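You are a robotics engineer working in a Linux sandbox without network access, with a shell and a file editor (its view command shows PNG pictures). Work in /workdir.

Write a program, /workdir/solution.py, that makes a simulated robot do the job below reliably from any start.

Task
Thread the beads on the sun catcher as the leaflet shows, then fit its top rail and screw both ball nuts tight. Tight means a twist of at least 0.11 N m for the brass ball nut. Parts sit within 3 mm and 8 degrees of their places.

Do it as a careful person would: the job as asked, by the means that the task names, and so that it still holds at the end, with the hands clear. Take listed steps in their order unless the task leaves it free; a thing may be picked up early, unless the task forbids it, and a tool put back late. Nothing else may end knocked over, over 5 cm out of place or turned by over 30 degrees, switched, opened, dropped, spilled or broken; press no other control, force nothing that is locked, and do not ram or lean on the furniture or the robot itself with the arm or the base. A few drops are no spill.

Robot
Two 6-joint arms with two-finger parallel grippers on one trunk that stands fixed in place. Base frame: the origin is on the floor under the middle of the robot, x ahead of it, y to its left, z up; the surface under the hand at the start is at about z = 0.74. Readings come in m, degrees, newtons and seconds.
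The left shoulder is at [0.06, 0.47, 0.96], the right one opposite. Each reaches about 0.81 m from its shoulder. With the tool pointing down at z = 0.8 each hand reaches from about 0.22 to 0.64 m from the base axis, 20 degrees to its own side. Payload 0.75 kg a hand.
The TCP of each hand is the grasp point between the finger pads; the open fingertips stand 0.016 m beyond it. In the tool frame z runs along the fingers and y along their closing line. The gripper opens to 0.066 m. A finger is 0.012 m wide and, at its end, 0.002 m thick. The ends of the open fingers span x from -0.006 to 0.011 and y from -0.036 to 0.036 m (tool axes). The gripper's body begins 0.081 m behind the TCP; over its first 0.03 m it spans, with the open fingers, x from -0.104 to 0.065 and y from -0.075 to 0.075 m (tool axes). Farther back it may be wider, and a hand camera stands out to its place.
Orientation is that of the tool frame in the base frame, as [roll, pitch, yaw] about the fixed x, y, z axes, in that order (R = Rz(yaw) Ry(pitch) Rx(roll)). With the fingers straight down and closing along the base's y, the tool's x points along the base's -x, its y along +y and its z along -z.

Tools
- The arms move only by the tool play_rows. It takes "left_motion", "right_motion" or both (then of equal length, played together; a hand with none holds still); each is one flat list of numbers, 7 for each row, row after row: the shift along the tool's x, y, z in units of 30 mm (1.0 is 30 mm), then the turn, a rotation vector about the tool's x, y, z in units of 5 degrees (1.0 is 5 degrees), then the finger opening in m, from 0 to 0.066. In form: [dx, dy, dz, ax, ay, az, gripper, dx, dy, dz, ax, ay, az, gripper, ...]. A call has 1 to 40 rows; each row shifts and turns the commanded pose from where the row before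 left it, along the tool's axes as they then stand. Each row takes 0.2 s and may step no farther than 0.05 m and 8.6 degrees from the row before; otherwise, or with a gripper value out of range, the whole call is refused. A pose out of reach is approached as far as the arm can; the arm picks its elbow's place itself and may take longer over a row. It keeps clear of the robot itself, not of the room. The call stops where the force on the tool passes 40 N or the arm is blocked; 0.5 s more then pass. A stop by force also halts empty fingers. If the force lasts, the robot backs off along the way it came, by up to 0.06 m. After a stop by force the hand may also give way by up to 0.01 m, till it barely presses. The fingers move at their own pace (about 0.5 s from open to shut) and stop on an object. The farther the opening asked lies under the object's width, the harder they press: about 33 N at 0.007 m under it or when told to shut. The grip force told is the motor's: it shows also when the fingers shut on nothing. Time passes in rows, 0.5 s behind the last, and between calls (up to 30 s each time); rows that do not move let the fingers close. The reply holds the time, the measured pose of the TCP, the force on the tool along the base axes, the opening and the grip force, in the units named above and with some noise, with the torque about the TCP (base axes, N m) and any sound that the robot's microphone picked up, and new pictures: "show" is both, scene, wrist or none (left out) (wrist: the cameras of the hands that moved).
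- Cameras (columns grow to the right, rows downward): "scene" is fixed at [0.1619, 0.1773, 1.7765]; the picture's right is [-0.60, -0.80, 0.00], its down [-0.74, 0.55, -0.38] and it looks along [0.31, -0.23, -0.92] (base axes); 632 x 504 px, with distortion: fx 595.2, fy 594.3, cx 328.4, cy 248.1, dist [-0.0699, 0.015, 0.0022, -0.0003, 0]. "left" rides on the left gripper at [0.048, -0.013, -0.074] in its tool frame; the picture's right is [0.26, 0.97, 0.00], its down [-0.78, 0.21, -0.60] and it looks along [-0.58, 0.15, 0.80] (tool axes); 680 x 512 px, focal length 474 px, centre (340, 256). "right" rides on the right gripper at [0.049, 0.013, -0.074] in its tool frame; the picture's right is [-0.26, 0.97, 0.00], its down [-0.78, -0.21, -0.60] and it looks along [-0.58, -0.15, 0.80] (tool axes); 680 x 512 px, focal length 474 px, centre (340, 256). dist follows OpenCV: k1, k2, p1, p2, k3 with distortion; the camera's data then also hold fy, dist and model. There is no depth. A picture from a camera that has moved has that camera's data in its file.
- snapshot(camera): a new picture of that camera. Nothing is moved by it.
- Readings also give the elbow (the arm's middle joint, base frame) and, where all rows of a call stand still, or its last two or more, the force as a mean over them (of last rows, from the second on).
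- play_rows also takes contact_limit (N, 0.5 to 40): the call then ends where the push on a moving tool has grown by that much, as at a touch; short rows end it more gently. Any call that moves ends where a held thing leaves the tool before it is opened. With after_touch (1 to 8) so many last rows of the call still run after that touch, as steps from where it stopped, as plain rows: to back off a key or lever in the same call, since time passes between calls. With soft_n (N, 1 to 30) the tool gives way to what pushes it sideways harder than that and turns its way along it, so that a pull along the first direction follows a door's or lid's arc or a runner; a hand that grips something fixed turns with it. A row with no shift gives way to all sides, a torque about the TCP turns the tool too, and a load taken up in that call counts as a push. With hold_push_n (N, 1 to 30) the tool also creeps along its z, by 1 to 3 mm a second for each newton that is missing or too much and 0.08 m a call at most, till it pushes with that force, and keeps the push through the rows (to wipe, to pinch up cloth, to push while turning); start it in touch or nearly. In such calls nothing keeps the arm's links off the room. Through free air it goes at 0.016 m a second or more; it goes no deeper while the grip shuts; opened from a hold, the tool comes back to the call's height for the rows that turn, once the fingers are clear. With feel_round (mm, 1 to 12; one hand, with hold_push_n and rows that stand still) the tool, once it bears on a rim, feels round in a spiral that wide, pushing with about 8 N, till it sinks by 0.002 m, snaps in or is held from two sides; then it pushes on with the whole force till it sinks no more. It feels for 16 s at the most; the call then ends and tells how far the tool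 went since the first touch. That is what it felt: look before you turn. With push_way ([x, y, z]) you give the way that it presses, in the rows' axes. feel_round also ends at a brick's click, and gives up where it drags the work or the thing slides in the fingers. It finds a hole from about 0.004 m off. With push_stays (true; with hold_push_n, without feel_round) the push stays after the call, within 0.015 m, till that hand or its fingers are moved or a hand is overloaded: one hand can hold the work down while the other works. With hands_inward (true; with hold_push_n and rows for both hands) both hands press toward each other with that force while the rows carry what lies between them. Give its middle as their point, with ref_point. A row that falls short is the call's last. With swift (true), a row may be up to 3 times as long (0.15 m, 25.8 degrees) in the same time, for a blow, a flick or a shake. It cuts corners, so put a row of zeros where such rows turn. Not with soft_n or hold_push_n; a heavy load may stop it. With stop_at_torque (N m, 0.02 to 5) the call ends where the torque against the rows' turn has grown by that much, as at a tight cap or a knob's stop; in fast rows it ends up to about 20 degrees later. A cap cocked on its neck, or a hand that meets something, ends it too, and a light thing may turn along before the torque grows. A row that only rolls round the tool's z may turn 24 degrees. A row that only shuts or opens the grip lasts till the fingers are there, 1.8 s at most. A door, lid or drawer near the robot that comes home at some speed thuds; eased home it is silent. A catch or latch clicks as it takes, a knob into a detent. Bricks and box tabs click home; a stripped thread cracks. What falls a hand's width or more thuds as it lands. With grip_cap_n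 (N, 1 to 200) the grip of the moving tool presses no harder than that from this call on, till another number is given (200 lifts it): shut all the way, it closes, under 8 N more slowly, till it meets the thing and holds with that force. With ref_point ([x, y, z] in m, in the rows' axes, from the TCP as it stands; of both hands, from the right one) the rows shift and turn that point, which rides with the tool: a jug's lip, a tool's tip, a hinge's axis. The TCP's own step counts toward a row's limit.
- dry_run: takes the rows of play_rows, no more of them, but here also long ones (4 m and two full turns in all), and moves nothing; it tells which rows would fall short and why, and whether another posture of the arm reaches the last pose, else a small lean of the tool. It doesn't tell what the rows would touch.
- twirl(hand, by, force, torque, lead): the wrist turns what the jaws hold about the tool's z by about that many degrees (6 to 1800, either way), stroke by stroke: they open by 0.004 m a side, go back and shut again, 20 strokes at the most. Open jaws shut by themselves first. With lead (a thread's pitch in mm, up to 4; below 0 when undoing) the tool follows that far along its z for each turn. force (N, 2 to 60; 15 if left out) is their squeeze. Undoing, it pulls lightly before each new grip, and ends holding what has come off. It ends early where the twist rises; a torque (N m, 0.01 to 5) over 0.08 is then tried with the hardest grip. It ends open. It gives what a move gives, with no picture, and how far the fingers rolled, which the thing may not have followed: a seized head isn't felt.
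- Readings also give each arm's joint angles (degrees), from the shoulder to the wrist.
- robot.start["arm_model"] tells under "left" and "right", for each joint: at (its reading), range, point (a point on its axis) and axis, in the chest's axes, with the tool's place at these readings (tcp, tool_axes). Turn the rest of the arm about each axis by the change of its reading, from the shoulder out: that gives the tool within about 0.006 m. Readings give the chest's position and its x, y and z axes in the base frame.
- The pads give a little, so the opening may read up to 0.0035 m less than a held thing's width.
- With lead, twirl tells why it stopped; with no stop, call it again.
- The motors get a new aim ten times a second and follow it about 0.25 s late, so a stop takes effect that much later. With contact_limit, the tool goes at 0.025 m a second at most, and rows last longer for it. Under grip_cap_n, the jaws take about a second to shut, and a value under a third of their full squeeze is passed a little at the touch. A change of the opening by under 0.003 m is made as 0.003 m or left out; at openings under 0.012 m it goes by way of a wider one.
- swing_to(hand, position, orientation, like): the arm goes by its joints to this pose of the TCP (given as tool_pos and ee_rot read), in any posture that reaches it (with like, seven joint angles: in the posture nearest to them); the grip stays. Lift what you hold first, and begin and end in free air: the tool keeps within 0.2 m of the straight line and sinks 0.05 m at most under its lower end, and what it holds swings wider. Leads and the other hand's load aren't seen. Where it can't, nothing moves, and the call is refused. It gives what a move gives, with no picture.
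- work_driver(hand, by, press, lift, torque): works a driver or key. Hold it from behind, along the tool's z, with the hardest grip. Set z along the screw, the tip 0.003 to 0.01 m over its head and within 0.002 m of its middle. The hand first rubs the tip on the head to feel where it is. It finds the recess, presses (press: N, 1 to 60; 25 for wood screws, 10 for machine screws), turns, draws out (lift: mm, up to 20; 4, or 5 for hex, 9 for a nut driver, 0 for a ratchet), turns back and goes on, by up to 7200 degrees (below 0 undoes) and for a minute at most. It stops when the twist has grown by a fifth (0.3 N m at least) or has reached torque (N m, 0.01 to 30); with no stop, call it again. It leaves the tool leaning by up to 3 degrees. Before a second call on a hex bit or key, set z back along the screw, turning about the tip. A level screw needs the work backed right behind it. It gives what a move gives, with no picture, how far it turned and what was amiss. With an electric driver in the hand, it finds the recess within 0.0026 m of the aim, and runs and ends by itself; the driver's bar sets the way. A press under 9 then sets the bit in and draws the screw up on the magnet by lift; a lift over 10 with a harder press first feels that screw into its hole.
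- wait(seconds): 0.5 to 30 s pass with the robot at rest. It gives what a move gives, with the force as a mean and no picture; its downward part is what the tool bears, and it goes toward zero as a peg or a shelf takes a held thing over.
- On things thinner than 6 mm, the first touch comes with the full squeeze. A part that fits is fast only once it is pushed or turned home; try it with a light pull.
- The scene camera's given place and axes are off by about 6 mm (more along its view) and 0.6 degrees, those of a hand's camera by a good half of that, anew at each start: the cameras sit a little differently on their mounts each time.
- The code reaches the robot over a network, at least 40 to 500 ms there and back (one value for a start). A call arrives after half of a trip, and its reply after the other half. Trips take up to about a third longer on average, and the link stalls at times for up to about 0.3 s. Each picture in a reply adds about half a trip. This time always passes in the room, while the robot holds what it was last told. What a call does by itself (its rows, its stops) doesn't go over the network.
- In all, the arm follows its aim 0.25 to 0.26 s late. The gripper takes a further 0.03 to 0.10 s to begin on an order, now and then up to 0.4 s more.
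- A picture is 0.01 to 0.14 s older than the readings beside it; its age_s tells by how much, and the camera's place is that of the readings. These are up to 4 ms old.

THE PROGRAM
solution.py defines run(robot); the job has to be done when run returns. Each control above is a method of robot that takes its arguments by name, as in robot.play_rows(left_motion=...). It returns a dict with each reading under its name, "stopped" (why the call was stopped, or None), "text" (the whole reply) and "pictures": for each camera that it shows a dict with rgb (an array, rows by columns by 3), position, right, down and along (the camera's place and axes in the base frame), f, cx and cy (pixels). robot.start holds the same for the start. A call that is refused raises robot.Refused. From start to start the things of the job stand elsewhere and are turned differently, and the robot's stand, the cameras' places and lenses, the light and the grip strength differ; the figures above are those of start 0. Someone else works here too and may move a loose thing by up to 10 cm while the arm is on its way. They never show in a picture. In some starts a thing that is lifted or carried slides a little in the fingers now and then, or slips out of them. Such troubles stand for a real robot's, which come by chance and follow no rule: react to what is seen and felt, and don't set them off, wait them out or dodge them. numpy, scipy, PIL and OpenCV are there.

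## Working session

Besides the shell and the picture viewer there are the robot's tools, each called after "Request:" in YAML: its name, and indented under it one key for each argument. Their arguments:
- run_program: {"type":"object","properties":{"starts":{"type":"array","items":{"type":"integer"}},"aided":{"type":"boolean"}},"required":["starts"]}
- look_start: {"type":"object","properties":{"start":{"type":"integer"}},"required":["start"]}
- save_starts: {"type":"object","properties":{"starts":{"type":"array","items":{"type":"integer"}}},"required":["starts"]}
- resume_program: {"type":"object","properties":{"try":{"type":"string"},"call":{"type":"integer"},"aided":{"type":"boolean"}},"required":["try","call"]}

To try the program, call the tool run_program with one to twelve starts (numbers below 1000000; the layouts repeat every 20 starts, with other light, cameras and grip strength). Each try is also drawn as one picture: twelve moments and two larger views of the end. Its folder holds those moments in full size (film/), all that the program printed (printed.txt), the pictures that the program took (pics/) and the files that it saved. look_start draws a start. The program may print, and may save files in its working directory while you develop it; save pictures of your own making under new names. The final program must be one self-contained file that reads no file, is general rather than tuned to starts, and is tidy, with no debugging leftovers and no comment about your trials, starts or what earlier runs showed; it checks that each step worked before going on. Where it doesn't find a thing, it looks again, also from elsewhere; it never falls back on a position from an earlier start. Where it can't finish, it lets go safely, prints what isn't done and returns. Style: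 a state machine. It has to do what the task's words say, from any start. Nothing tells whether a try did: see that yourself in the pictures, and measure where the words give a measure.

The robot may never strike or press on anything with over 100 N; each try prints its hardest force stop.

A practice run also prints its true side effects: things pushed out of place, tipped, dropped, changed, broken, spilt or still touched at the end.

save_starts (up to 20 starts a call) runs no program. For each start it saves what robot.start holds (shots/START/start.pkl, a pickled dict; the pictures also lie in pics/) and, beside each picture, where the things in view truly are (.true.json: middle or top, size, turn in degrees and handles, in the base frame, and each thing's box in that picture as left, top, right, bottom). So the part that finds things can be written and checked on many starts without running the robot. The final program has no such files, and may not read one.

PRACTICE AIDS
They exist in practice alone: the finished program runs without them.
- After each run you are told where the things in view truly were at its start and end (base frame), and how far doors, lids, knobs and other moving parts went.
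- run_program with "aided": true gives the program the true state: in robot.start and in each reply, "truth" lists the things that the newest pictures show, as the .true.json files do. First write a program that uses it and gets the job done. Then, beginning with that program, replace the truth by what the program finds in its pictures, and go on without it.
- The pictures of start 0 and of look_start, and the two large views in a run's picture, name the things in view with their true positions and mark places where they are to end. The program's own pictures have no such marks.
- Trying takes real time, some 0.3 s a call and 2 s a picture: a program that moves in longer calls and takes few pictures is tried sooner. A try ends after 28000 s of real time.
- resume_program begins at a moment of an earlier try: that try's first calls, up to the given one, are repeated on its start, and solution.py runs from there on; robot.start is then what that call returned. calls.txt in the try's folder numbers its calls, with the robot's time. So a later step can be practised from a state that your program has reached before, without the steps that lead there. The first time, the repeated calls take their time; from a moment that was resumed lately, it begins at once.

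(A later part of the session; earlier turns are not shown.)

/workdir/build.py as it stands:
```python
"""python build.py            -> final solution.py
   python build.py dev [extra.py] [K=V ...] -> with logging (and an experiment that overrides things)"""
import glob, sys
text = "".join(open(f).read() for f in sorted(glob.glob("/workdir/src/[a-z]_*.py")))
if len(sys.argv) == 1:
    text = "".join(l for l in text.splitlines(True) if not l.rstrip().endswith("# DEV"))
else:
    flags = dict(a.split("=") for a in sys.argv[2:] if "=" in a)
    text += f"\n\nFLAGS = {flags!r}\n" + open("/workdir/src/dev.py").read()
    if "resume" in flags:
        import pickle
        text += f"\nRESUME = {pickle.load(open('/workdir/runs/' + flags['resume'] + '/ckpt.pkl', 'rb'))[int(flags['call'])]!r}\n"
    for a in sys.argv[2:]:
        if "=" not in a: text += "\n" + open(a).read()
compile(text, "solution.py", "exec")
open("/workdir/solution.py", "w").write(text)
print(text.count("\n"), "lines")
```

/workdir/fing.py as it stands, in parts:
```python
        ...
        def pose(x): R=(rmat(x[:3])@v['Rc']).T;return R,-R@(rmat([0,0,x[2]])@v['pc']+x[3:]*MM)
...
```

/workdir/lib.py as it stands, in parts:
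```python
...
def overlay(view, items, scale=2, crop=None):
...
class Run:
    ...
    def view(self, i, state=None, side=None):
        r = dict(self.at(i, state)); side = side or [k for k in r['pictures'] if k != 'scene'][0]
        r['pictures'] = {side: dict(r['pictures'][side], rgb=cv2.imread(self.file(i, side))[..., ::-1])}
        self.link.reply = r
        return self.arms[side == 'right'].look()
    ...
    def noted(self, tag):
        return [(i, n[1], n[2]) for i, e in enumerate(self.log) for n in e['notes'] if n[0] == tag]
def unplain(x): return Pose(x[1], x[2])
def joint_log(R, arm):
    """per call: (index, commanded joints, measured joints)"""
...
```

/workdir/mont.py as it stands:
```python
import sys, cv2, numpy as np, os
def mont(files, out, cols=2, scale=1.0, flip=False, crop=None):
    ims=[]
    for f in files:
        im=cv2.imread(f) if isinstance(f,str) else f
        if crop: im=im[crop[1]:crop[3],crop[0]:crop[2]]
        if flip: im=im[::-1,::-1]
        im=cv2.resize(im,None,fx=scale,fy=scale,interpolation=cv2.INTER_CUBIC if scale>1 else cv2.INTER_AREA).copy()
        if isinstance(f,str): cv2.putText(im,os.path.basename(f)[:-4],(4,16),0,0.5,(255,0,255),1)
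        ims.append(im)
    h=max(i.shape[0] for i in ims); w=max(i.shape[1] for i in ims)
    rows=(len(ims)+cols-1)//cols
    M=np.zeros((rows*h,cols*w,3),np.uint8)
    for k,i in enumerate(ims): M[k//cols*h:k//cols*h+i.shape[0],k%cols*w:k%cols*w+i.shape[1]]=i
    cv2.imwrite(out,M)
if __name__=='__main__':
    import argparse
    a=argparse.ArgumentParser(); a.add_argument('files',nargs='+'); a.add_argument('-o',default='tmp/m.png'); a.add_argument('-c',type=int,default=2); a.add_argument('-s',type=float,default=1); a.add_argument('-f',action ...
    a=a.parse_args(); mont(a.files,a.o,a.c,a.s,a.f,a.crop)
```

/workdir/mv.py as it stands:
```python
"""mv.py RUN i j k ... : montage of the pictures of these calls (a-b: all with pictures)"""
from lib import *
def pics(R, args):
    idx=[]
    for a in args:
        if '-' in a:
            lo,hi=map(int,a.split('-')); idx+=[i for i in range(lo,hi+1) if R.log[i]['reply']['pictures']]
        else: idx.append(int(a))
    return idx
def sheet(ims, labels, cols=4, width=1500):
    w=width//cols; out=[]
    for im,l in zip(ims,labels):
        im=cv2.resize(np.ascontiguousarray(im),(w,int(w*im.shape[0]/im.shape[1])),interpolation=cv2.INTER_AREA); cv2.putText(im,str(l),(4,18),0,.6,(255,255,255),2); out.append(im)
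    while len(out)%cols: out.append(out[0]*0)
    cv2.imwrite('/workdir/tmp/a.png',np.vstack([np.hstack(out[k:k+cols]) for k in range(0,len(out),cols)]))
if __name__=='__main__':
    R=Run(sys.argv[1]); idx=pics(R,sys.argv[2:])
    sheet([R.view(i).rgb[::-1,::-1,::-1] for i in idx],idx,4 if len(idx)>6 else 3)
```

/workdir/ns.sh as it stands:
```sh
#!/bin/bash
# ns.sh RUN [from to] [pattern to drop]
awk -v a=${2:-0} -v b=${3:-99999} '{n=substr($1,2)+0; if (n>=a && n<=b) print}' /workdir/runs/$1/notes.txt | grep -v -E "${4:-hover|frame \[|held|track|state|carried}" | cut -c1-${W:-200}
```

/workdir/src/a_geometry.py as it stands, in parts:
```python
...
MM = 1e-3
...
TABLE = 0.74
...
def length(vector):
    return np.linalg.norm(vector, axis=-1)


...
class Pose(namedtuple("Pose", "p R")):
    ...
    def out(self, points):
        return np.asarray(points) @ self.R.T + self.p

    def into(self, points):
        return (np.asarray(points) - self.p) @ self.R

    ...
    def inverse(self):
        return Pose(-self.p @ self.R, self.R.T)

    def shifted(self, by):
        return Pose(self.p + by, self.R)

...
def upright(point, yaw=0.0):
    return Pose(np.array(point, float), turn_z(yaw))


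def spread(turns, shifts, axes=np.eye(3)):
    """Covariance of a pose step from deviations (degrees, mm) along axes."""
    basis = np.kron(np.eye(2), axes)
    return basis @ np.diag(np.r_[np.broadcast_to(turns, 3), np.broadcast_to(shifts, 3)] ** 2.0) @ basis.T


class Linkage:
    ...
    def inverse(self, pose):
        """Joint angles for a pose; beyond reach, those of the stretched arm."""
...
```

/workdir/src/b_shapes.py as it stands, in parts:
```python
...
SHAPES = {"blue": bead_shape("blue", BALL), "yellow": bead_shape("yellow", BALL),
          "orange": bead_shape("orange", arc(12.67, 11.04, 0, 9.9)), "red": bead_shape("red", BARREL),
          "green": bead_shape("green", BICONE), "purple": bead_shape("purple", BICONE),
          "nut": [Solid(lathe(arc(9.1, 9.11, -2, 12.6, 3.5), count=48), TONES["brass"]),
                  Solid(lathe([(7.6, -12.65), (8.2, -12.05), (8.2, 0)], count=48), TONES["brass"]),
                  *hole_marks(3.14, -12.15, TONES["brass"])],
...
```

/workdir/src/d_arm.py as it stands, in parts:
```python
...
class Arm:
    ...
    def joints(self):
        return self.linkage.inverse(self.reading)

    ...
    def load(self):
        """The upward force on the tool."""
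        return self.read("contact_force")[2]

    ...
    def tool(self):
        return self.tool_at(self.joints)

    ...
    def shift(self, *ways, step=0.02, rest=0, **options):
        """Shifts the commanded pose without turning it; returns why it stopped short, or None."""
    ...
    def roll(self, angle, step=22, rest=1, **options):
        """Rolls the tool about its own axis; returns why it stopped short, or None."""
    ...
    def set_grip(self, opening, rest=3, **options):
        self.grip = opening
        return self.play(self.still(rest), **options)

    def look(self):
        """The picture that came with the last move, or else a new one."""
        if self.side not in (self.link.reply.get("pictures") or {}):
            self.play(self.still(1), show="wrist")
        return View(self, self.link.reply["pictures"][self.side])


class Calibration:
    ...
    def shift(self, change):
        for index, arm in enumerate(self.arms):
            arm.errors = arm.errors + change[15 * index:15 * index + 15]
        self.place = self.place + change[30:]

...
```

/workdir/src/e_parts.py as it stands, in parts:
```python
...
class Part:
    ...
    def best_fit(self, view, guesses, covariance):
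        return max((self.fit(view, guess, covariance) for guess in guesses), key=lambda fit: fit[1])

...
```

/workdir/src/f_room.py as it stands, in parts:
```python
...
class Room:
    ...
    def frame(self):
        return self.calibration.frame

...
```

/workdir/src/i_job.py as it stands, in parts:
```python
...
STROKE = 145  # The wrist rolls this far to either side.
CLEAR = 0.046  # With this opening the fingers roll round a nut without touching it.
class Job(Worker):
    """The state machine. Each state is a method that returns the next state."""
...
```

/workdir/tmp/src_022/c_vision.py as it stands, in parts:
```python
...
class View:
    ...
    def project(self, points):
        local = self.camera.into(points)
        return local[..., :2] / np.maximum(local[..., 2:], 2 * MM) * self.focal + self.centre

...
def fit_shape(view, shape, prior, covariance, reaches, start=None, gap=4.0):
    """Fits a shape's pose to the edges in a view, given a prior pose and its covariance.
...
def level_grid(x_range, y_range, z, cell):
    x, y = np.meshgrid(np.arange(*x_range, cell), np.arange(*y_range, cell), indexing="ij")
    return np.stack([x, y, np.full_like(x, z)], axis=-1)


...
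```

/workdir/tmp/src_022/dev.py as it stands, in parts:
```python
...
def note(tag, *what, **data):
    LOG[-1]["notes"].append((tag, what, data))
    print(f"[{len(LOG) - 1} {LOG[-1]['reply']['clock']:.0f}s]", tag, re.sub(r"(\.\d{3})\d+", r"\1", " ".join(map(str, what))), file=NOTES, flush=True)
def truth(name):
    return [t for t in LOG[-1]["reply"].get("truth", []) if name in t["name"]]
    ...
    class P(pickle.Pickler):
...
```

```bash
cd /workdir && python - <<'E'
from lib import *
import collections
for name in ('023_start0','023_start5'):
    R=Run(name); c=collections.Counter()
    for i,e in enumerate(R.log):
        for k,v in e['reply'].items():
            if 'sound' in k or 'heard' in k or 'micro' in k: c[(k,str(v)[:60])]+=1
    print(c)
    keys=collections.Counter(k for e in R.log for k in e['reply']); print({k:v for k,v in keys.items() if v<len(R.log)-2})
    print('idle moment sd',np.std([e['reply']['left_moment'] for e in R.log[-200:-20]],axis=0), 'joint sd', np.std([e['reply']['left_joint angles'] for e in R.log[-200:-20]],axis=0))
C=pickle.load(open('runs/023_start5/ckpt.pkl','rb')); print([(k,v[0]) for k,v in C.items() if 720<k<780])
E
sed -n 745,756p runs/023_start5/calls.txt | cut -c1-150
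```

```text
Counter({('heard', 'thud'): 3})
{'arm_model': 1, 'left_mean force': 343, 'right_mean force': 343, "right joints allow a turn about the tool's z of": 714, "left joints allow a turn about the tool's z of": 309, 'heard': 3, 'stopped in row 5 (right hand)': 1, 'stopped in row 7 (right hand)': 1, 'stopped in row 2 (right hand)': 2, 'stopped in row 3 (right hand)': 3}
idle moment sd [0.02 0.02 0.02] joint sd [0. 0. 0. 0. 0. 0. 0.]
Counter({('heard', 'thud'): 3})
{'arm_model': 1, 'left_mean force': 472, 'right_mean force': 472, "right joints allow a turn about the tool's z of": 912, "left joints allow a turn about the tool's z of": 311, 'heard': 3, 'stopped in row 7 (right hand)': 2, 'stopped in row 2 (right hand)': 6, 'stopped in row 3 (right hand)': 9, 'stopped in row 1 (right hand)': 1}
idle moment sd [0.02 0.02 0.02] joint sd [0. 0. 0. 0. 0. 0. 0.]
[(723, 'wind_back'), (726, 'run_down'), (731, 'wind_back'), (737, 'run_down'), (742, 'wind_back'), (745, 'run_down'), (750, 'wind_back'), (753, 'run_down'), (756, 'tighten'), (777, 'wind_back')]
745 1417.4 s play_rows
746 1419.5 s play_rows
747 1423.5 s play_rows
748 1426.8 s play_rows
749 1430.0 s play_rows
750 1433.3 s play_rows
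751 1435.0 s play_rows
752 1438.4 s play_rows
753 1439.7 s play_rows
754 1442.2 s play_rows
755 1445.8 s play_rows
756 1446.7 s play_rows
```

```bash
cd /workdir && cat > e6.py <<'E'
def exp(self):
    arm, nut = self.right, self.part
    seat = TABLE + self.step.z * MM
    def follow(view):
        self.nut_pose = upright([*self.nut_pose.p[:2], seat])
        cov = spread(0.7, (2.5, 2.5, 0.1))
        shifts = level_grid((-6, 7), (-6, 7), 0.0, 3).reshape(-1, 3) * MM
        fit, _ = nut.best_fit(view, [self.nut_pose.shifted(s) for s in shifts], cov)
        self.nut_pose = upright(fit.pose.p)
        free = fit_shape(view, nut.shape, fit.pose, spread(0.7, 3.0), (4, 2.5, 2.5), gap=3.0)
        note("nut", (fit.pose.p - self.room.frame.out([self.step.x * MM, 0, self.step.z * MM])) / MM, "in tool", view.tool.into(fit.pose.p) / MM, fit.found, fit.expected, "free", (free.pose.p - fit.pose.p) / MM, [t['yaw'] for t in truth('frame')], pose=fit.pose, kind="nut")
    def centre(hold):
        arm.set_grip(CLEAR, rest=4, show="wrist"); follow(arm.look())
        for _ in range(6):
            if arm.rolled < 60 - STROKE: arm.roll(100 - STROKE - arm.rolled)
            arm.roll(-STROKE - arm.rolled, show="wrist"); follow(arm.look())
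            miss = arm.tool.into(self.nut_pose.p) - hold
            if np.all(abs(miss) < np.array([1.2, 1.5, 1.2]) * MM): return
            arm.shift(arm.tool.R @ miss * 0.7)
    arm.set_grip(0.0, rest=6, grip_cap_n=200)
    note("seat", arm.roll(60, 5.1, stop_at_torque=0.08), arm.rolled)
    for hold in HOLDS:
        centre(np.array(hold) * MM)
        arm.set_grip(0.0, rest=6, grip_cap_n=200, show="wrist"); follow(arm.look())
        rows = []
        for k in range(12):
            arm.roll(2.5, rest=1)
            rows.append((arm.linkage.inverse(arm.command)[5] - arm.joints[5], arm.torque, arm.opening / MM, arm.load))
        rows = np.array(rows)
        note("RESULT", hold, "lag", rows[:, 0].round(1), "M", rows[:, 1], "open", rows[[0, 5, -1], 2], "load", rows[[0, 5, -1], 3])
        follow(arm.look())
        arm.roll(-1.5)
HOLDS = [(3, 0, 8.5), (3, 0, 6), (3, 0, 11), (0.6, 0, 8.5), (4, 0, 5), (3, 0, 7)]
Job.exp = exp
E
python build.py dev e6.py resume=023_start5 call=753 state=exp
```

```text
2235 lines
```

```bash
cd /workdir && W=190 ./ns.sh 023_start1 250 330 "hover|frame \[|held|state" | head -40; W=210 ./ns.sh 023_start2 700 1000 "hover|frame \[|state|check|over|touch|in \[" | head -90
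```

```text
[259 599s] over [-0.76  0.46  5.31] lean 0.692
[263 605s] touch False [ 0.72  0.25 -9.56] [0.8, 0.9, 2.1]
[264 606s] in [ 0.78  0.07 -9.01] 0.746 [-0.7, -0.4, 1.4]
[267 617s] check [382.36 -57.8  143.48] [-0.19  0.09 -0.01 -0.33 -0.24  0.11] [34.  4.  0.  0.  0.] [46 10  0  0  0] absent: [2. 0. 0. 0. 0.]
[267 617s] chosen Step(kind='green', x=40, z=51.7) left [0.51 0.12 0.75]
[268 624s] track green bead [511.72 119.72 749.91] 56 [ 0. 44.  0.  0. 11.  0.] [ 0 77  0  0 15  0]
[268 624s] mounting 18.166 [(82.218, -25, 0.036), (-190.064, -25, 0.036)]
[268 624s] regrasp 37.564 ((-87.623, 0, 0.036), array([0.45, 0.27, 0.75]), 11.983, 50.0)
[269 633s] track green bead [511.71 120.12 749.81] 56 [ 0. 43.  0.  0.  0.  0.] [ 0 71  0  0  0  0]
[275 643s] track green bead [511.65 120.36 749.79] 57 [42. 20.  0.  0.  0.  0.] [90 91  0  0  0  0]
[275 643s] TROUBLE the green bead isn't where it was
[293 692s] surveyed 13 ['rail', 'nut', 'nut']
[293 692s] chosen Step(kind='green', x=40, z=51.7) left [0.51 0.12 0.75]
[295 703s] track green bead [512.23 119.17 749.85] 56 [ 0. 45.  0.  0. 10.  0.] [ 0 75  0  0 15  0]
[295 703s] mounting 18.166 [(82.205, -25, 0.036), (-190.102, -25, 0.036)]
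[295 703s] regrasp 73.274 ((-96.856, 15, 0.036), array([0.45, 0.27, 0.75]), 11.983, 50.0)
[296 712s] track green bead [510.59 119.39 750.44] 63 [ 0. 23.  0.  0.  0.  0.] [ 0 73  0  0  0  0]
[296 712s] TROUBLE the green bead isn't where it was
[314 761s] surveyed 13 ['rail', 'nut', 'nut']
[314 761s] chosen Step(kind='green', x=40, z=51.7) left [0.51 0.12 0.75]
[316 772s] track green bead [511.84 119.22 749.95] 57 [ 0. 45.  0.  0.  8.  0.] [ 0 76  0  0 15  0]
[316 772s] mounting 18.166 [(82.186, -25, 0.036), (-190.098, -25, 0.036)]
[316 772s] regrasp 75.743 ((-79.572, 15, 0.036), array([0.45, 0.27, 0.75]), 11.983, 50.0)
[317 780s] track green bead [511.68 119.14 749.98] 55 [27. 16.  0.  0.  0.  0.] [70 71  0  0  0  0]
[317 780s] TROUBLE the green bead isn't where it was
[700 1379s] held purple bead 22.7 [ 0.09  0.73  0.   -0.   -0.04 -0.05] [ 4.1  -0.04  9.94] [65.  0.  0. 18.  0.  0.] [83  0  0 30  0  0] 39 2
[703 1383s] held purple bead 22.7 [-0.8  -0.23 -0.28  0.   -0.01 -0.01] [ 4.1  -0.05  9.93] [65.  0.  0. 10.  0.  0.] [84  0  0 30  0  0] 39 29
[708 1389s] held purple bead 22.7 [ 0.14  1.18 -0.19 -0.01 -0.02 -0.03] [ 4.09 -0.06  9.9 ] [64.  0.  0. 16.  0.  0.] [84  0  0 30  0  0] 39 12
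[711 1395s] chosen Step(kind='purple', x=40, z=111.100) right [0.5  0.02 0.75]
[712 1403s] track purple bead [502.69  17.57 749.89] 0 [59.  0.  0. 15.  0.  0.] [79  0  0 20  0  0]
[712 1403s] mounting 22.157 [(-112.262, -25, 0.036), (95.592, -25, 0.036)]
[718 1410s] track purple bead [502.59  17.8  749.87] 0 [89.  0.  0. 23.  0.  0.] [99  0  0 25  0  0]
[721 1414s] grasp purple bead (-112.262, -25, 0.036) at [ 4.78 -0.2  10.08] left -0.355
[723 1417s] held purple bead 22.9 [-0.24 -0.03 -0.3  -0.11 -0.05 -0.06] [ 4.67 -0.05 10.01] [74.  0.  0. 27.  0.  0.] [86  0  0 30  0  0] 1 5
[724 1426s] held purple bead 22.9 [ 0.23  0.05  0.17 -0.01 -0.03 -0.04] [ 4.65 -0.08  9.97] [64.  0.  0. 22.  0.  0.] [86  0  0 30  0  0] 39 15
[725 1428s] held purple bead 22.9 [-0.63 -0.11 -0.3  -0.05  0.05  0.01] [ 4.6  -0.03  9.98] [61.  0.  0. 27.  0.  0.] [86  0  0 30  0  0] 1 5
[743 1455s] held purple bead 22.9 [ 0.04 -0.84  0.09  0.01 -0.    0.01] [ 4.62 -0.03  9.99] [69.  0.  0. 15.  0.  0.] [86  0  0 30  0  0] 39 20
[747 1461s] held purple bead 22.9 [ 0.24 -0.04  0.12  0.   -0.01 -0.  ] [ 4.62 -0.05  9.99] [74.  0.  0. 15.  0.  0.] [86  0  0 30  0  0] 39 9
[753 1468s] held purple bead 22.9 [-0.26  0.09 -0.22 -0.01 -0.01 -0.01] [ 4.61 -0.06  9.98] [76.  0.  0. 14.  0.  0.] [85  0  0 30  0  0] 39 8
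[756 1475s] chosen Step(kind='rail', x=0, z=129.7) right [ 0.55 -0.4   0.75]
[757 1479s] track rail [ 556.48 -397.69  749.85] 0 [132.   0.   0.  10.   0.   0.   0.   0.  13.  13.   0.] [139   0   0  15   0   0   0   0  19  15   0]
[757 1479s] mounting 7.942 [(88.733, 0, 0.036), (91.182, 0, 0.036)]
[765 1491s] track rail [ 556.58 -397.66  749.61] 0 [143.   0.   0.  14.   0.   0.   0.  20.   0.  17.   0.] [180   0   0  18   0   0   6  24   0  18   0]
[767 1494s] grasp rail (88.733, 0, 0.036) at [ 2.69 -0.92 13.01] left 0.496
[769 1497s] held rail 21.6 [ 0.1  -0.15 -0.16 -0.01 -0.22 -0.16] [ 2.68 -0.22 12.84] [145.   0.   0.   4.   0.   0.   4.  20.   0.  12.   0.] [174   0   0  19   0   0  17  26   0  20   0] 39 149 SLID [ 4.99  0.
[770 1502s] held rail 21.6 [-0.06  0.04 -0.01 -0.01  0.02  0.04] [ 2.22 -0.45 13.46] [159.   0.   0.  14.   0.   0.  15.  20.   0.  16.   0.] [293   0   0  19   0   0  19  26   0  20   0] 39 35
[770 1502s] frame doubt [47.  0.  0.  0. 21.  1.  8.  0.] [48.  0.  0.  0. 23.  1. 10.  0.] [50  0  0  0 46  2 22  0] [ 0.03 -0.04  0.02  0.22  0.17 -0.01]
[771 1505s] held rail 21.6 [-0.05  0.06 -0.    0.03  0.01  0.  ] [ 2.25 -0.44 13.46] [133.   0.   0.  11.   0.   0.  15.  17.   0.  17.   0.] [294   0   0  19   0   0  19  26   0  20   0] 39 61
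[776 1514s] held rail 21.6 [-0.03 -0.03 -0.02  0.04 -0.01  0.02] [ 2.29 -0.45 13.47] [171.   0.   0.  13.   0.   0.  12.  19.   0.  15.   0.] [294   0   0  19   0   0  19  26   0  20   0] 39 42
[783 1523s] held rail 21.6 [-0.05 -0.04 -0.02  0.    0.   -0.  ] [ 2.29 -0.45 13.47] [175.   0.   0.  16.   0.   0.  14.  20.   0.  16.   0.] [294   0   0  19   0   0  19  26   0  20   0] 39 38
[790 1531s] held rail 21.6 [ 0.    0.92  0.06 -0.05 -0.03 -0.03] [ 2.24 -0.48 13.44] [211.   0.   0.   1.   0.   0.  16.  16.   0.   7.   0.] [292   0   0  18   0   0  20  26   0  19   0] 39 14
[790 1531s] down [-87.1   -0.86 123.84  88.9   -0.98 124.67] [0.0, 0.3, 6.8]
[795 1554s] chosen Step(kind='nut', x=-88, z=152.950) right [ 0.33 -0.4   0.75]
[796 1558s] track nut [ 329.35 -401.17  749.03] 84 [22. 29.  0.  0.] [39 40  0  0]
[796 1558s] mounting 5.333 [(14.285, 0, 0.032), (123.902, 0, 0.032)]
[796 1558s] regrasp 18.209 ((42.845, 10, 0.032), array([ 0.44, -0.35,  0.75]), -132.510, 9.999)
[797 1564s] track nut [ 329.31 -401.13  749.27] 85 [25. 34.  0.  0.] [40 38  0  0]
[801 1570s] track nut [ 328.94 -401.39  749.21] 86 [28. 32.  0.  0.] [52 47  0  0]
[804 1573s] grasp nut (42.845, 10, 0.032) at [2.36 1.13 8.84] left -1.349
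[806 1576s] held nut 17.4 [-0.24 -0.43 -1.62 -0.33  0.13 -0.23] [2.03 0.13 8.61] [17. 22.  0.  0.] [30 44  0  0] 39 20
[807 1579s] stopped stopped in row 5 (right hand): the held thing left the tool; the commanded pose is now the measured one
[807 1579s] TROUBLE the right arm stopped: stopped in row 5 (right hand): the held thing left the tool; the commanded pose is now the measured one
[825 1621s] surveyed 2 ['nut', 'nut']
[825 1621s] chosen Step(kind='nut', x=-88, z=152.950) right [ 0.35 -0.42  0.75]
[827 1626s] track nut [ 352.18 -416.32  749.17] 92 [29.  6.  0.  0.] [41 41  0  0]
[827 1626s] mounting 14.852 [(0.365, 0, 0.032), (123.929, 0, 0.032)]
[827 1626s] regrasp 26.525 ((274.890, 15, 0.040), array([ 0.46, -0.41,  0.75]), 98.604, 14.999)
[828 1635s] track nut [ 351.04 -418.87  752.66] 0 [23.  1.  0.  0.] [36 30  0  0]
[828 1635s] TROUBLE the nut isn't where it was
[846 1682s] surveyed 2 ['nut', 'nut']
[846 1682s] chosen Step(kind='nut', x=-88, z=152.950) right [ 0.5  -0.36  0.75]
[848 1688s] track nut [ 503.03 -356.61  757.63] 0 [31. 11.  0.  0.] [60 22  0  0]
[848 1688s] mounting 5.333 [(14.325, 0, 0.032), (123.958, 0, 0.032)]
[853 1695s] track nut [ 503.41 -356.31  757.68] 0 [27. 22.  0.  0.] [56 34  0  0]
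[856 1699s] grasp nut (14.325, 0, 0.032) at [0.44 0.76 6.75] left -1.740
[858 1702s] held nut 16.5 [-0.25 -0.41 -0.05 -0.06 -0.03 -0.03] [ 0.38 -0.03  6.72] [20. 29.  0.  0.] [35 29  0  0] 1 0
[859 1709s] held nut 16.5 [ 0.2  -0.1  -0.02  0.06 -0.05  0.02] [ 0.44 -0.08  6.74] [15. 23.  0.  0.] [35 30  0  0] 39 9
[860 1711s] held nut 16.5 [ 0.09 -0.02  0.   -0.01  0.04  0.04] [ 0.43 -0.04  6.78] [25. 24.  0.  0.] [35 30  0  0] 1 -2
[865 1717s] felt 0.560 [0.5, 0.4, 4.8]
[871 1725s] held nut 16.5 [-0.58  0.04  0.04 -0.14  0.03 -0.16] [-0.06 -0.1   7.19] [18. 17.  0.  0.] [34 29  0  0] 39 3
[875 1730s] held nut 16.3 [-1.02  0.17  0.1  -0.35 -0.03 -0.47] [-0.41 -0.13  6.72] [17. 25.  0.  0.] [34 29  0  0] 1 4
[876 1734s] started [-0.07  0.71 -4.55] [0.2, 0.1, 5.8]
[882 1760s] chosen Step(kind='nut', x=88, z=152.950) right [ 0.35 -0.42  0.75]
[883 1764s] track nut [ 352.79 -416.37  749.21] 92 [29.  5.  0.  0.] [39 39  0  0]
[883 1764s] mounting 21.538 [(0.335, 0, 0.032), (138.752, 0, 0.032)]
[883 1764s] regrasp 26.654 ((275.955, 10, 0.040), array([ 0.46, -0.41,  0.75]), 158.604, 9.999)
[884 1772s] track nut [ 351.17 -419.16  752.65] 0 [22.  1.  0.  0.] [35 27  0  0]
[884 1772s] TROUBLE the nut isn't where it was
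[902 1819s] surveyed 1 ['nut']
[902 1819s] chosen Step(kind='nut', x=88, z=152.950) right [ 0.35 -0.42  0.75]
[904 1825s] track nut [ 351.59 -417.29  749.12] 91 [33.  9.  0.  0.] [39 40  0  0]
[904 1825s] mounting 9.648 [(0.200, 0, 0.032), (138.775, 0, 0.032)]
[904 1825s] regrasp 25.311 ((442.446, 10, 0.040), array([ 0.46, -0.41,  0.75]), -21.395, 9.999)
[905 1833s] track nut [ 351.85 -415.19  752.59] 0 [27.  2.  0.  0.] [39 28  0  0]
[910 1839s] track nut [ 352.16 -414.81  752.72] 0 [29.  1.  0.  0.] [50 39  0  0]
[910 1839s] TROUBLE the nut isn't where it was
[928 1884s] surveyed 1 ['nut']
[928 1884s] chosen Step(kind='nut', x=88, z=152.950) right [ 0.35 -0.42  0.75]
[930 1889s] track nut [ 352.   -417.25  749.18] 92 [29.  8.  0.  0.] [40 41  0  0]
[930 1889s] mounting 12.528 [(0.194, 0, 0.032), (138.775, 0, 0.032)]
[930 1889s] regrasp 27.202 ((274.591, 35, 0.039), array([ 0.46, -0.41,  0.75]), 98.604, 35.0)
[931 1899s] track nut [ 349.86 -418.53  752.68] 0 [13. 10.  0.  0.] [36 38  0  0]
[931 1899s] TROUBLE the nut isn't where it was
[949 1946s] surveyed 1 ['nut']
[949 1946s] chosen Step(kind='nut', x=88, z=152.950) right [ 0.35 -0.42  0.75]
[951 1952s] track nut [ 351.75 -417.23  749.18] 91 [33.  8.  0.  0.] [39 40  0  0]
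[951 1952s] mounting 10.634 [(0.207, 0, 0.032), (138.828, 0, 0.032)]
[951 1952s] regrasp 26.954 ((454.367, -5, 0.039), array([ 0.46, -0.41,  0.75]), 8.604, 4.999)
[952 1960s] track nut [ 351.87 -416.95  752.52] 0 [38.  1.  0.  0.] [60 17  0  0]
[956 1966s] track nut [ 352.55 -415.48  752.66] 0 [45.  0.  0.  0.] [76 29  0  0]
[959 1970s] grasp nut (454.367, -5, 0.039) at [ 3.68 -1.    9.4 ] left -0.576
[961 1978s] held nut 23.8 [-0.38  0.64  0.02 -0.08  0.01 -0.11] [3.6  0.01 9.29] [9. 1. 0. 0.] [66 38  0  0] 39 42 SLID [-5.57  2.   -0.26 -3.7  -0.03  2.57] [32.  4.  0.  0.]
[962 1984s] held nut 17.6 [-0.08 -0.1   0.02 -0.03 -0.   -0.03] [-0.04 -0.03 11.94] [4. 1. 0. 0.] [38 25  0  0] 39 20 SLID [  2.67 -11.11   0.17   1.48   0.2    2.91] [24.  0.  0.  0.]
[967 1990s] put nut left -2.959 lean 10.348
[970 1997s] track nut [ 456.55 -412.92  757.48] 0 [44.  2.  0.  0.] [60 21  0  0]
```

Request:
resume_program:
  try: "023_start5"
  call: 753
  aided: true

```text
start 5: the program ran to its end; ended at 1645 s after 147 calls; force stops 0; side effects: sc nut0 is still touched; picture: runs/024_start5/film.png
truly, at the start (base frame, m): sun catcher frame middle [0.379, -0.097, 0.812], turned -162.0 degrees; big blue round bead middle [0.45, 0.198, 0.755], turned 84.0 degrees; big green bicone bead middle [0.358, 0.146, 0.755], turned -58.0 degrees; big yellow round bead middle [0.324, -0.21, 0.75], turned -81.0 degrees; big red barrel bead middle [0.457, -0.33, 0.755], turned -19.0 degrees; big purple bicone bead middle [0.418, 0.131, 0.755], turned -90.0 degrees; big green bicone bead middle [0.359, -0.43, 0.755], turned 180.0 degrees; big yellow round bead middle [0.464, 0.286, 0.755], turned 12.0 degrees; big orange round bead middle [0.408, -0.31, 0.755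], turned -17.0 degrees; big blue round bead middle [0.396, 0.194, 0.755], turned 115.0 degrees; big red barrel bead middle [0.333, -0.273, 0.755], turned -148.0 degrees; big blue round bead middle [0.374, 0.044, 0.75], turned 39.0 degrees; big green bicone bead middle [0.482, 0.33, 0.75], turned 10.0 degrees; big yellow round bead middle [0.455, 0.15, 0.755], turned -6.0 degrees; big red barrel bead middle [0.404, 0.289, 0.755], turned -127.0 degrees; big purple bicone bead middle [0.28, -0.259, 0.75], turned 66.0 degrees
truly, at the end (base frame, m): sun catcher frame middle [0.342, -0.06, 0.812], turned 144.0 degrees; big blue round bead middle [0.374, -0.084, 0.772], turned -67.0 degrees; big green bicone bead middle [0.374, -0.084, 0.792], turned 94.0 degrees; big yellow round bead middle [0.31, -0.037, 0.812], turned -32.0 degrees; big red barrel bead middle [0.342, -0.061, 0.852], turned -149.0 degrees; big purple bicone bead middle [0.374, -0.084, 0.852], turned 25.0 degrees; big green bicone bead middle [0.342, -0.061, 0.772], turned 141.0 degrees; big yellow round bead middle [0.342, -0.061, 0.792], turned -97.0 degrees; big orange round bead middle [0.342, -0.061, 0.812], turned -61.0 degrees; big blue round bead middle [0.311, -0.037, 0.772], turned -33.0 degrees; big red barrel bead middle [0.374, -0.084, 0.832], turned 152.0 degrees; big blue round bead middle [0.342, -0.061, 0.832], turned 155.0 degrees; big green bicone bead middle [0.31, -0.037, 0.792], turned -126.0 degrees; big yellow round bead middle [0.374, -0.085, 0.812], turned 98.0 degrees; big red barrel bead middle [0.311, -0.037, 0.832], turned 142.0 degrees; big purple bicone bead middle [0.31, -0.037, 0.852], turned 39.0 degrees
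cpu 10 calls 148
```

```bash
cd /workdir && rm -f tmp/a.png; cat > t23.py <<'E'
"""t23 RUN i j k: overlays of tracked parts, raw and fitted"""
from mv import *
ims=[];labels=[]
for arg in sys.argv[1:]:
    if 'start' in arg: R=Run(arg); T={i:d for i,w,d in R.noted('track')+R.noted('held')+R.noted('nut')}; continue
    i=int(arg); v=R.view(i); d=T[i]; P=unplain(d['pose']); px=v.project(P.p); r=int(474*.022/length(P.p-v.camera.p))
    ims.append(cv2.resize(np.ascontiguousarray(overlay(v,[(SHAPES[d['kind']],P)],3,(px,r))),(300,300),interpolation=cv2.INTER_AREA)); labels.append(i)
sheet(ims,labels,5,1500)
E
python t23.py 023_start1 268 269 275 296 317 023_start2 806 827 828 883 884 905 931 952 956 970
```

```text
(no output)
```

View /workdir/tmp/a.png

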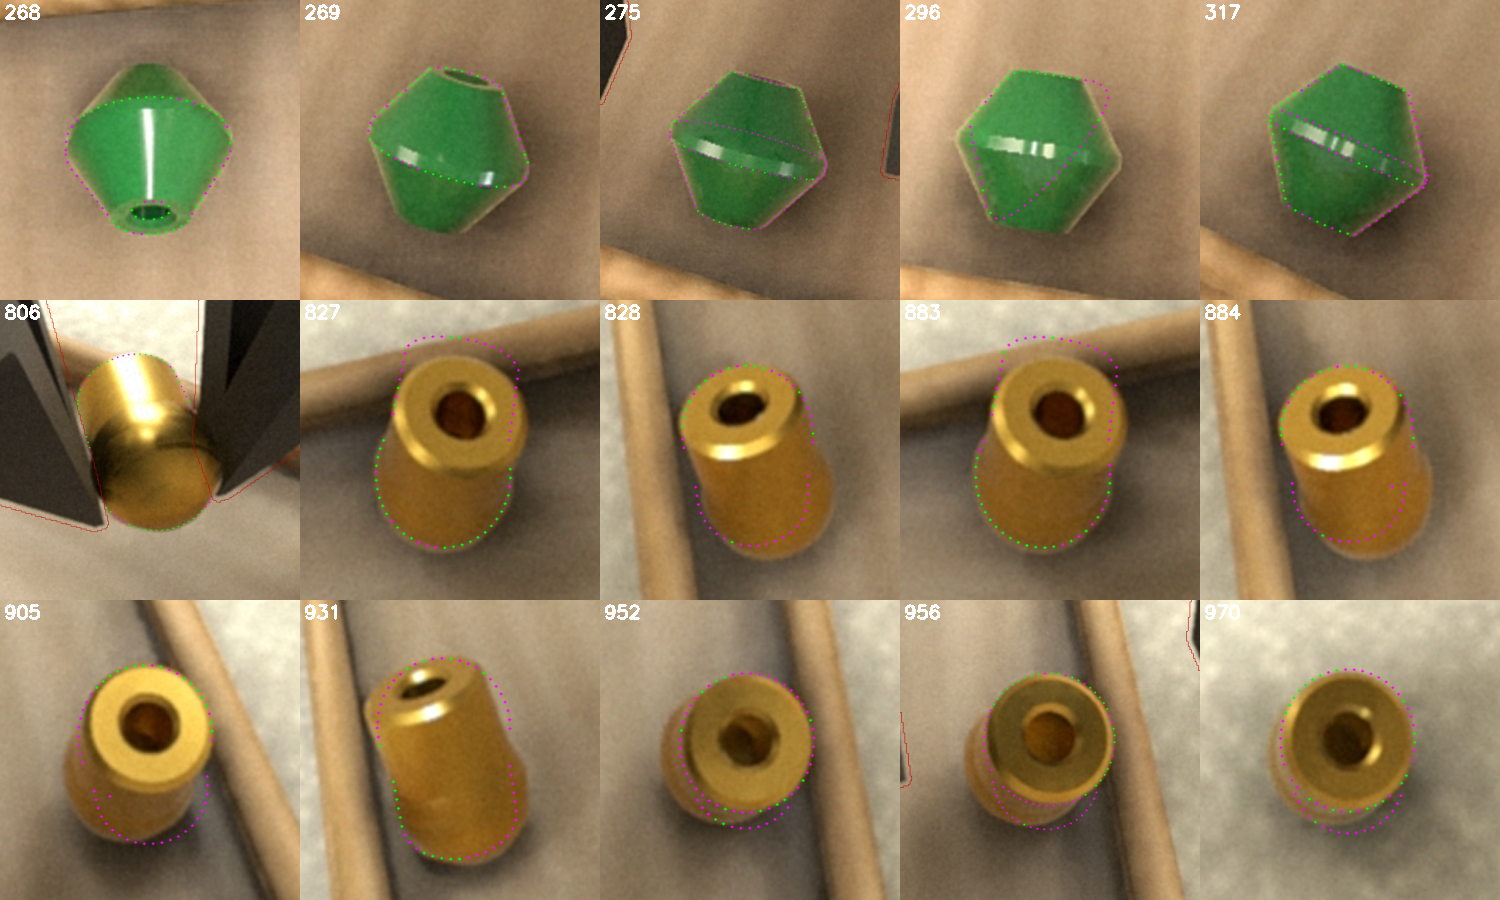

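```bash
cd /workdir; grep -E "RESULT|seat|nut|stopped" runs/024_start5/notes.txt | cut -c1-260
```

```text
[2 1446s] stopped stopped in row 7 (right hand): the torque grew by the amount asked; the commanded pose is now the measured one
[3 1447s] seat stopped in row 7 (right hand): the torque grew by the amount asked; the commanded pose is now the measured one -115.644
[4 1449s] nut [ 0.24 -1.68  0.  ] in tool [-0.96  0.74 15.73] [47. 31.  0.  0.] [61 37  0  0] free [ 0.61 -0.34  1.27] [149.0]
[6 1453s] nut [-0.33 -1.92 -0.  ] in tool [-3.48  1.48 19.02] [40. 31.  0.  0.] [60 36  0  0] free [0.45 0.   0.8 ] [149.0]
[9 1458s] nut [ 0.53 -1.74  0.  ] in tool [-0.25 -0.45 10.94] [40. 31.  0.  0.] [63 39  0  0] free [ 0.55 -0.02  0.98] [149.0]
[12 1462s] nut [-0.18 -1.97  0.  ] in tool [ 1.7  -0.43  9.64] [41. 33.  0.  0.] [67 40  0  0] free [ 0.48 -0.01  0.91] [149.0]
[15 1467s] nut [ 0.24 -1.57  0.  ] in tool [ 3.06 -0.43  9.54] [39. 33.  0.  0.] [68 39  0  0] free [ 0.54 -0.02  1.05] [149.0]
[16 1470s] nut [ 0.25 -1.68  0.  ] in tool [ 2.77 -0.05  9.65] [16. 25.  0.  0.] [39 31  0  0] free [0.45 0.02 0.88] [149.0]
[28 1483s] RESULT (3, 0, 8.5) lag [1.3 1.1 1.4 1.1 1.2 0.9 0.9 0.9 1.  1.  1.3 1.1] M [0.11 0.14 0.18 0.17 0.11 0.1  0.12 0.09 0.15 0.14 0.22 0.15] open [17.4 17.3 16.8] load [0.3 0.3 0.7]
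[29 1484s] nut [-2.95 -4.32  0.  ] in tool [ 1.89 -0.03  9.03] [ 6. 27.  0.  0.] [37 30  0  0] free [ 0.3  -0.21  0.75] [147.0]
[31 1487s] nut [-1.96 -4.03  0.  ] in tool [ 2.59 -0.08  9.63] [48. 35.  0.  0.] [71 40  0  0] free [ 0.7  -0.46  1.49] [148.0]
[33 1491s] nut [-1.71 -4.04  0.  ] in tool [ 0.54  3.07 10.41] [45. 32.  0.  0.] [68 39  0  0] free [ 0.59 -0.04  1.08] [148.0]
[36 1496s] nut [-1.71 -4.16 -0.  ] in tool [3.58 0.14 6.56] [44. 35.  0.  0.] [69 41  0  0] free [ 0.65 -0.03  1.11] [148.0]
[37 1498s] nut [-1.65 -4.13  0.  ] in tool [ 3.6  -0.07  6.66] [16. 21.  0.  0.] [36 29  0  0] free [ 0.48 -0.04  0.88] [148.0]
[49 1511s] RESULT (3, 0, 6) lag [0.8 1.  0.6 1.2 0.7 1.3 1.2 1.  1.1 0.7 0.8 1. ] M [0.23 0.2  0.15 0.19 0.14 0.14 0.13 0.12 0.12 0.1  0.12 0.1 ] open [16.5 16.6 16.3] load [1.3 0.3 0. ]
[50 1512s] nut [-3.03 -5.96  0.  ] in tool [ 1.85 -0.16  6.74] [14. 25.  0.  0.] [36 28  0  0] free [ 0.4  -0.33  0.96] [147.0]
[52 1515s] nut [-3.12 -5.82  0.  ] in tool [ 1.73 -0.24  7.04] [49. 35.  0.  0.] [64 41  0  0] free [ 0.7  -0.49  1.5 ] [147.0]
[54 1519s] nut [-3.29 -5.99  0.  ] in tool [1.67 1.12 7.93] [46. 30.  0.  0.] [69 40  0  0] free [0.58 0.02 1.1 ] [147.0]
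[57 1524s] nut [-3.21 -5.8  -0.  ] in tool [1.93 1.19 8.24] [42. 29.  0.  0.] [70 39  0  0] free [ 0.51 -0.01  0.86] [147.0]
[60 1529s] nut [-3.56 -5.88 -0.  ] in tool [ 2.78  0.77 10.73] [48. 35.  0.  0.] [70 39  0  0] free [ 0.61 -0.02  1.11] [147.0]
[61 1531s] nut [-2.92 -5.72  0.  ] in tool [ 3.   -0.08 10.64] [19. 26.  0.  0.] [39 30  0  0] free [ 0.41 -0.05  0.78] [147.0]
[73 1544s] RESULT (3, 0, 11) lag [1.2 1.1 1.1 1.1 1.3 0.9 1.  0.8 1.  0.6 0.8 1.1] M [0.21 0.21 0.17 0.19 0.18 0.13 0.16 0.16 0.12 0.14 0.15 0.15] open [17.3 17.4 17.3] load [0.1 0.6 0.6]
[74 1545s] nut [-5.69 -8.07  0.  ] in tool [ 1.94 -0.11 11.3 ] [15. 26.  0.  0.] [39 31  0  0] free [ 0.36 -0.25  0.34] [146.0]
[76 1548s] nut [-5.26 -7.85  0.  ] in tool [ 1.95 -0.08 11.41] [47. 34.  0.  0.] [68 39  0  0] free [ 0.64 -0.44  1.42] [146.0]
[78 1552s] nut [-5.06 -8.06  0.  ] in tool [ 1.    1.88 12.01] [41. 28.  0.  0.] [68 38  0  0] free [0.49 0.02 0.94] [146.0]
[81 1557s] nut [-5.   -7.73  0.  ] in tool [ 0.57  2.13 11.8 ] [42. 29.  0.  0.] [67 38  0  0] free [ 0.51 -0.03  0.96] [146.0]
[84 1562s] nut [-5.26 -8.08  0.  ] in tool [0.83 0.77 9.01] [44. 32.  0.  0.] [67 40  0  0] free [0.61 0.02 1.1 ] [146.0]
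[85 1564s] nut [-4.72 -7.9   0.  ] in tool [ 1.54 -0.01  9.13] [15. 26.  0.  0.] [38 31  0  0] free [ 0.37 -0.04  0.72] [146.0]
[97 1577s] RESULT (0.6, 0, 8.5) lag [1.  1.1 1.3 1.1 1.3 1.  1.3 0.9 1.  0.9 0.9 0.8] M [0.1  0.14 0.22 0.15 0.23 0.17 0.19 0.15 0.14 0.13 0.1  0.18] open [17.  17.  16.6] load [-0.3  1.  -0.3]
[98 1578s] nut [-6.98 -9.64  0.  ] in tool [-0.31 -0.27  8.11] [13. 26.  0.  0.] [36 29  0  0] free [ 0.8  -0.5   1.56] [145.0]
[100 1581s] nut [-6.85 -9.51  0.  ] in tool [-0.27 -0.21  8.42] [51. 34.  0.  0.] [64 40  0  0] free [ 0.81 -0.43  1.5 ] [145.0]
[102 1584s] nut [-6.61 -9.64  0.  ] in tool [-0.98  0.94  8.59] [45. 32.  0.  0.] [64 40  0  0] free [ 0.48 -0.01  0.88] [145.0]
[105 1589s] nut [-6.59 -9.51  0.  ] in tool [ 1.93 -0.89  2.82] [36. 37.  0.  0.] [67 43  0  0] free [ 0.52 -0.03  1.  ] [145.0]
[108 1594s] nut [-6.83 -9.53  0.  ] in tool [ 2.62 -0.5   5.22] [41. 29.  0.  0.] [68 42  0  0] free [ 0.55 -0.05  0.91] [145.0]
[111 1599s] nut [-6.43 -9.38  0.  ] in tool [ 3.2  -0.42  4.63] [42. 35.  0.  0.] [70 42  0  0] free [ 0.52 -0.06  0.95] [145.0]
[112 1602s] nut [-6.65 -9.53  0.  ] in tool [ 3.01 -0.1   4.84] [15. 22.  0.  0.] [36 26  0  0] free [0.48 0.04 0.87] [145.0]
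[124 1614s] RESULT (4, 0, 5) lag [1.4 1.3 1.2 1.2 1.2 0.9 1.1 1.3 1.1 0.9 1.1 0.7] M [0.26 0.32 0.25 0.28 0.28 0.25 0.22 0.19 0.19 0.17 0.17 0.13] open [15.8 16.3 16.6] load [ 0.  -0.3  0.3]
[125 1615s] nut [ -9.84 -12.51   0.  ] in tool [ 0.38 -0.21  5.12] [14. 20.  0.  0.] [39 29  0  0] free [ 0.57 -0.42  0.98] [144.0]
[127 1618s] nut [ -9.61 -12.31   0.  ] in tool [ 0.74 -0.09  5.42] [51. 33.  0.  0.] [67 42  0  0] free [ 0.66 -0.36  1.33] [144.0]
[129 1622s] nut [ -9.26 -12.12   0.  ] in tool [-0.07  2.22  6.49] [37. 33.  0.  0.] [66 41  0  0] free [ 0.74 -0.04  1.3 ] [144.0]
[132 1627s] nut [ -9.7  -12.33   0.  ] in tool [2.4  0.48 5.93] [41. 32.  0.  0.] [69 41  0  0] free [ 0.73 -0.02  1.23] [144.0]
[133 1629s] nut [ -9.47 -11.91   0.  ] in tool [ 2.59 -0.21  5.73] [22. 21.  0.  0.] [36 28  0  0] free [ 0.45 -0.1   0.8 ] [144.0]
[145 1642s] RESULT (3, 0, 7) lag [1.1 1.2 1.3 1.4 0.9 1.  1.1 1.1 1.  1.5 1.1 1. ] M [0.24 0.24 0.37 0.31 0.3  0.23 0.26 0.26 0.22 0.19 0.18 0.17] open [15.8 16.2 16.6] load [ 0.3  0.1 -0.4]
[146 1643s] nut [-11.07 -13.68   0.  ] in tool [ 3.83 -0.14  5.88] [12. 24.  0.  0.] [38 29  0  0] free [ 0.27 -0.16  0.58] [143.0]
```

```bash
cd /workdir && python - <<'E'
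from lib import *
for name in ('023_start5','023_start0','023_start2','022_start2','022_start1'):
    R=Run(name)
    for arm in R.arms:
        J=joint_log(R,arm); idx=np.array([j[0] for j in J]); D=np.array([j[2]-j[1] for j in J])
        stops=[i for i in idx if R.log[i]['reply']['stopped'] or any('out of reach' in k for k in R.log[i]['reply'])]
        for s in stops[:2]:
            nxt=min([t for t in stops if t>s]+[9999])
            print(name,arm.side,s,str(R.log[s]['reply']['stopped'])[30:70],'before',np.median(D[(idx<s)&(idx>s-60)],axis=0),'after',np.median(D[(idx>s+2)&(idx<min(s+80,nxt))],axis=0))
E
```

```text
023_start5 right 755  the torque grew by the amount asked; th before [-0.06  0.78  1.03 -0.05 -0.14 -0.28] after [-0.03 -0.01 -0.16 -0.06  0.23 -0.83]
023_start5 right 791  the torque grew by the amount asked; th before [ 0.04  0.6   0.05 -0.04  0.04 -0.6 ] after [-0.26 -0.27 -0.07 -0.27  0.02 -0.84]
023_start0 right 798  the torque grew by the amount asked; th before [-0.08  1.35  0.82 -0.1  -0.81  0.04] after [ 0.43  0.29 -0.15 -0.42  0.22 -0.18]
023_start0 right 900  the torque grew by the amount asked; th before [ 0.45  0.3  -0.18 -0.43  0.16 -0.12] after [ 0.17 -0.15 -0.32 -0.04  0.36 -1.01]
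023_start2 right 807  the held thing left the tool; the comma before [-0.17  0.2   0.46 -0.15  0.24 -0.23] after [ 0.05 -0.12 -0.17 -0.33  0.21  0.25]
023_start2 right 980  the held thing left the tool; the comma before [-0.18 -0.64  0.05 -0.06  0.39 -0.18] after [-0.02 -0.55  0.32 -0.04  0.    0.02]
022_start2 left 211  before [-0.13  1.19  0.19  0.    0.07  0.22] after [nan nan nan nan nan nan]
022_start2 left 212  before [-0.13  1.19  0.15 -0.02  0.09  0.24] after [-1.09  1.17  1.38  0.37 -1.   -1.09]
022_start2 right 61  the held thing left the tool; the comma before [0.08 0.59 0.36 0.01 0.08 0.08] after [ 0.07  0.31 -0.4   0.    0.25 -0.22]
022_start2 right 413  before [-0.01 -0.17 -0.79 -0.05  0.57 -0.42] after [-0.19 -1.38 -2.83  0.33  4.47 -0.31]
022_start1 right 782  the force on the tool passed its limit  before [ 0.07  1.81 -1.3   0.26  0.62 -0.7 ] after [ 0.35  0.04  0.36 -0.31  0.23 -0.37]
numpy/_core/fromnumeric.py:3860: RuntimeWarning: Mean of empty slice.
  return _methods._mean(a, axis=axis, dtype=dtype,
numpy/_core/_methods.py:136: RuntimeWarning: invalid value encountered in divide
  ret = um.true_divide(
```

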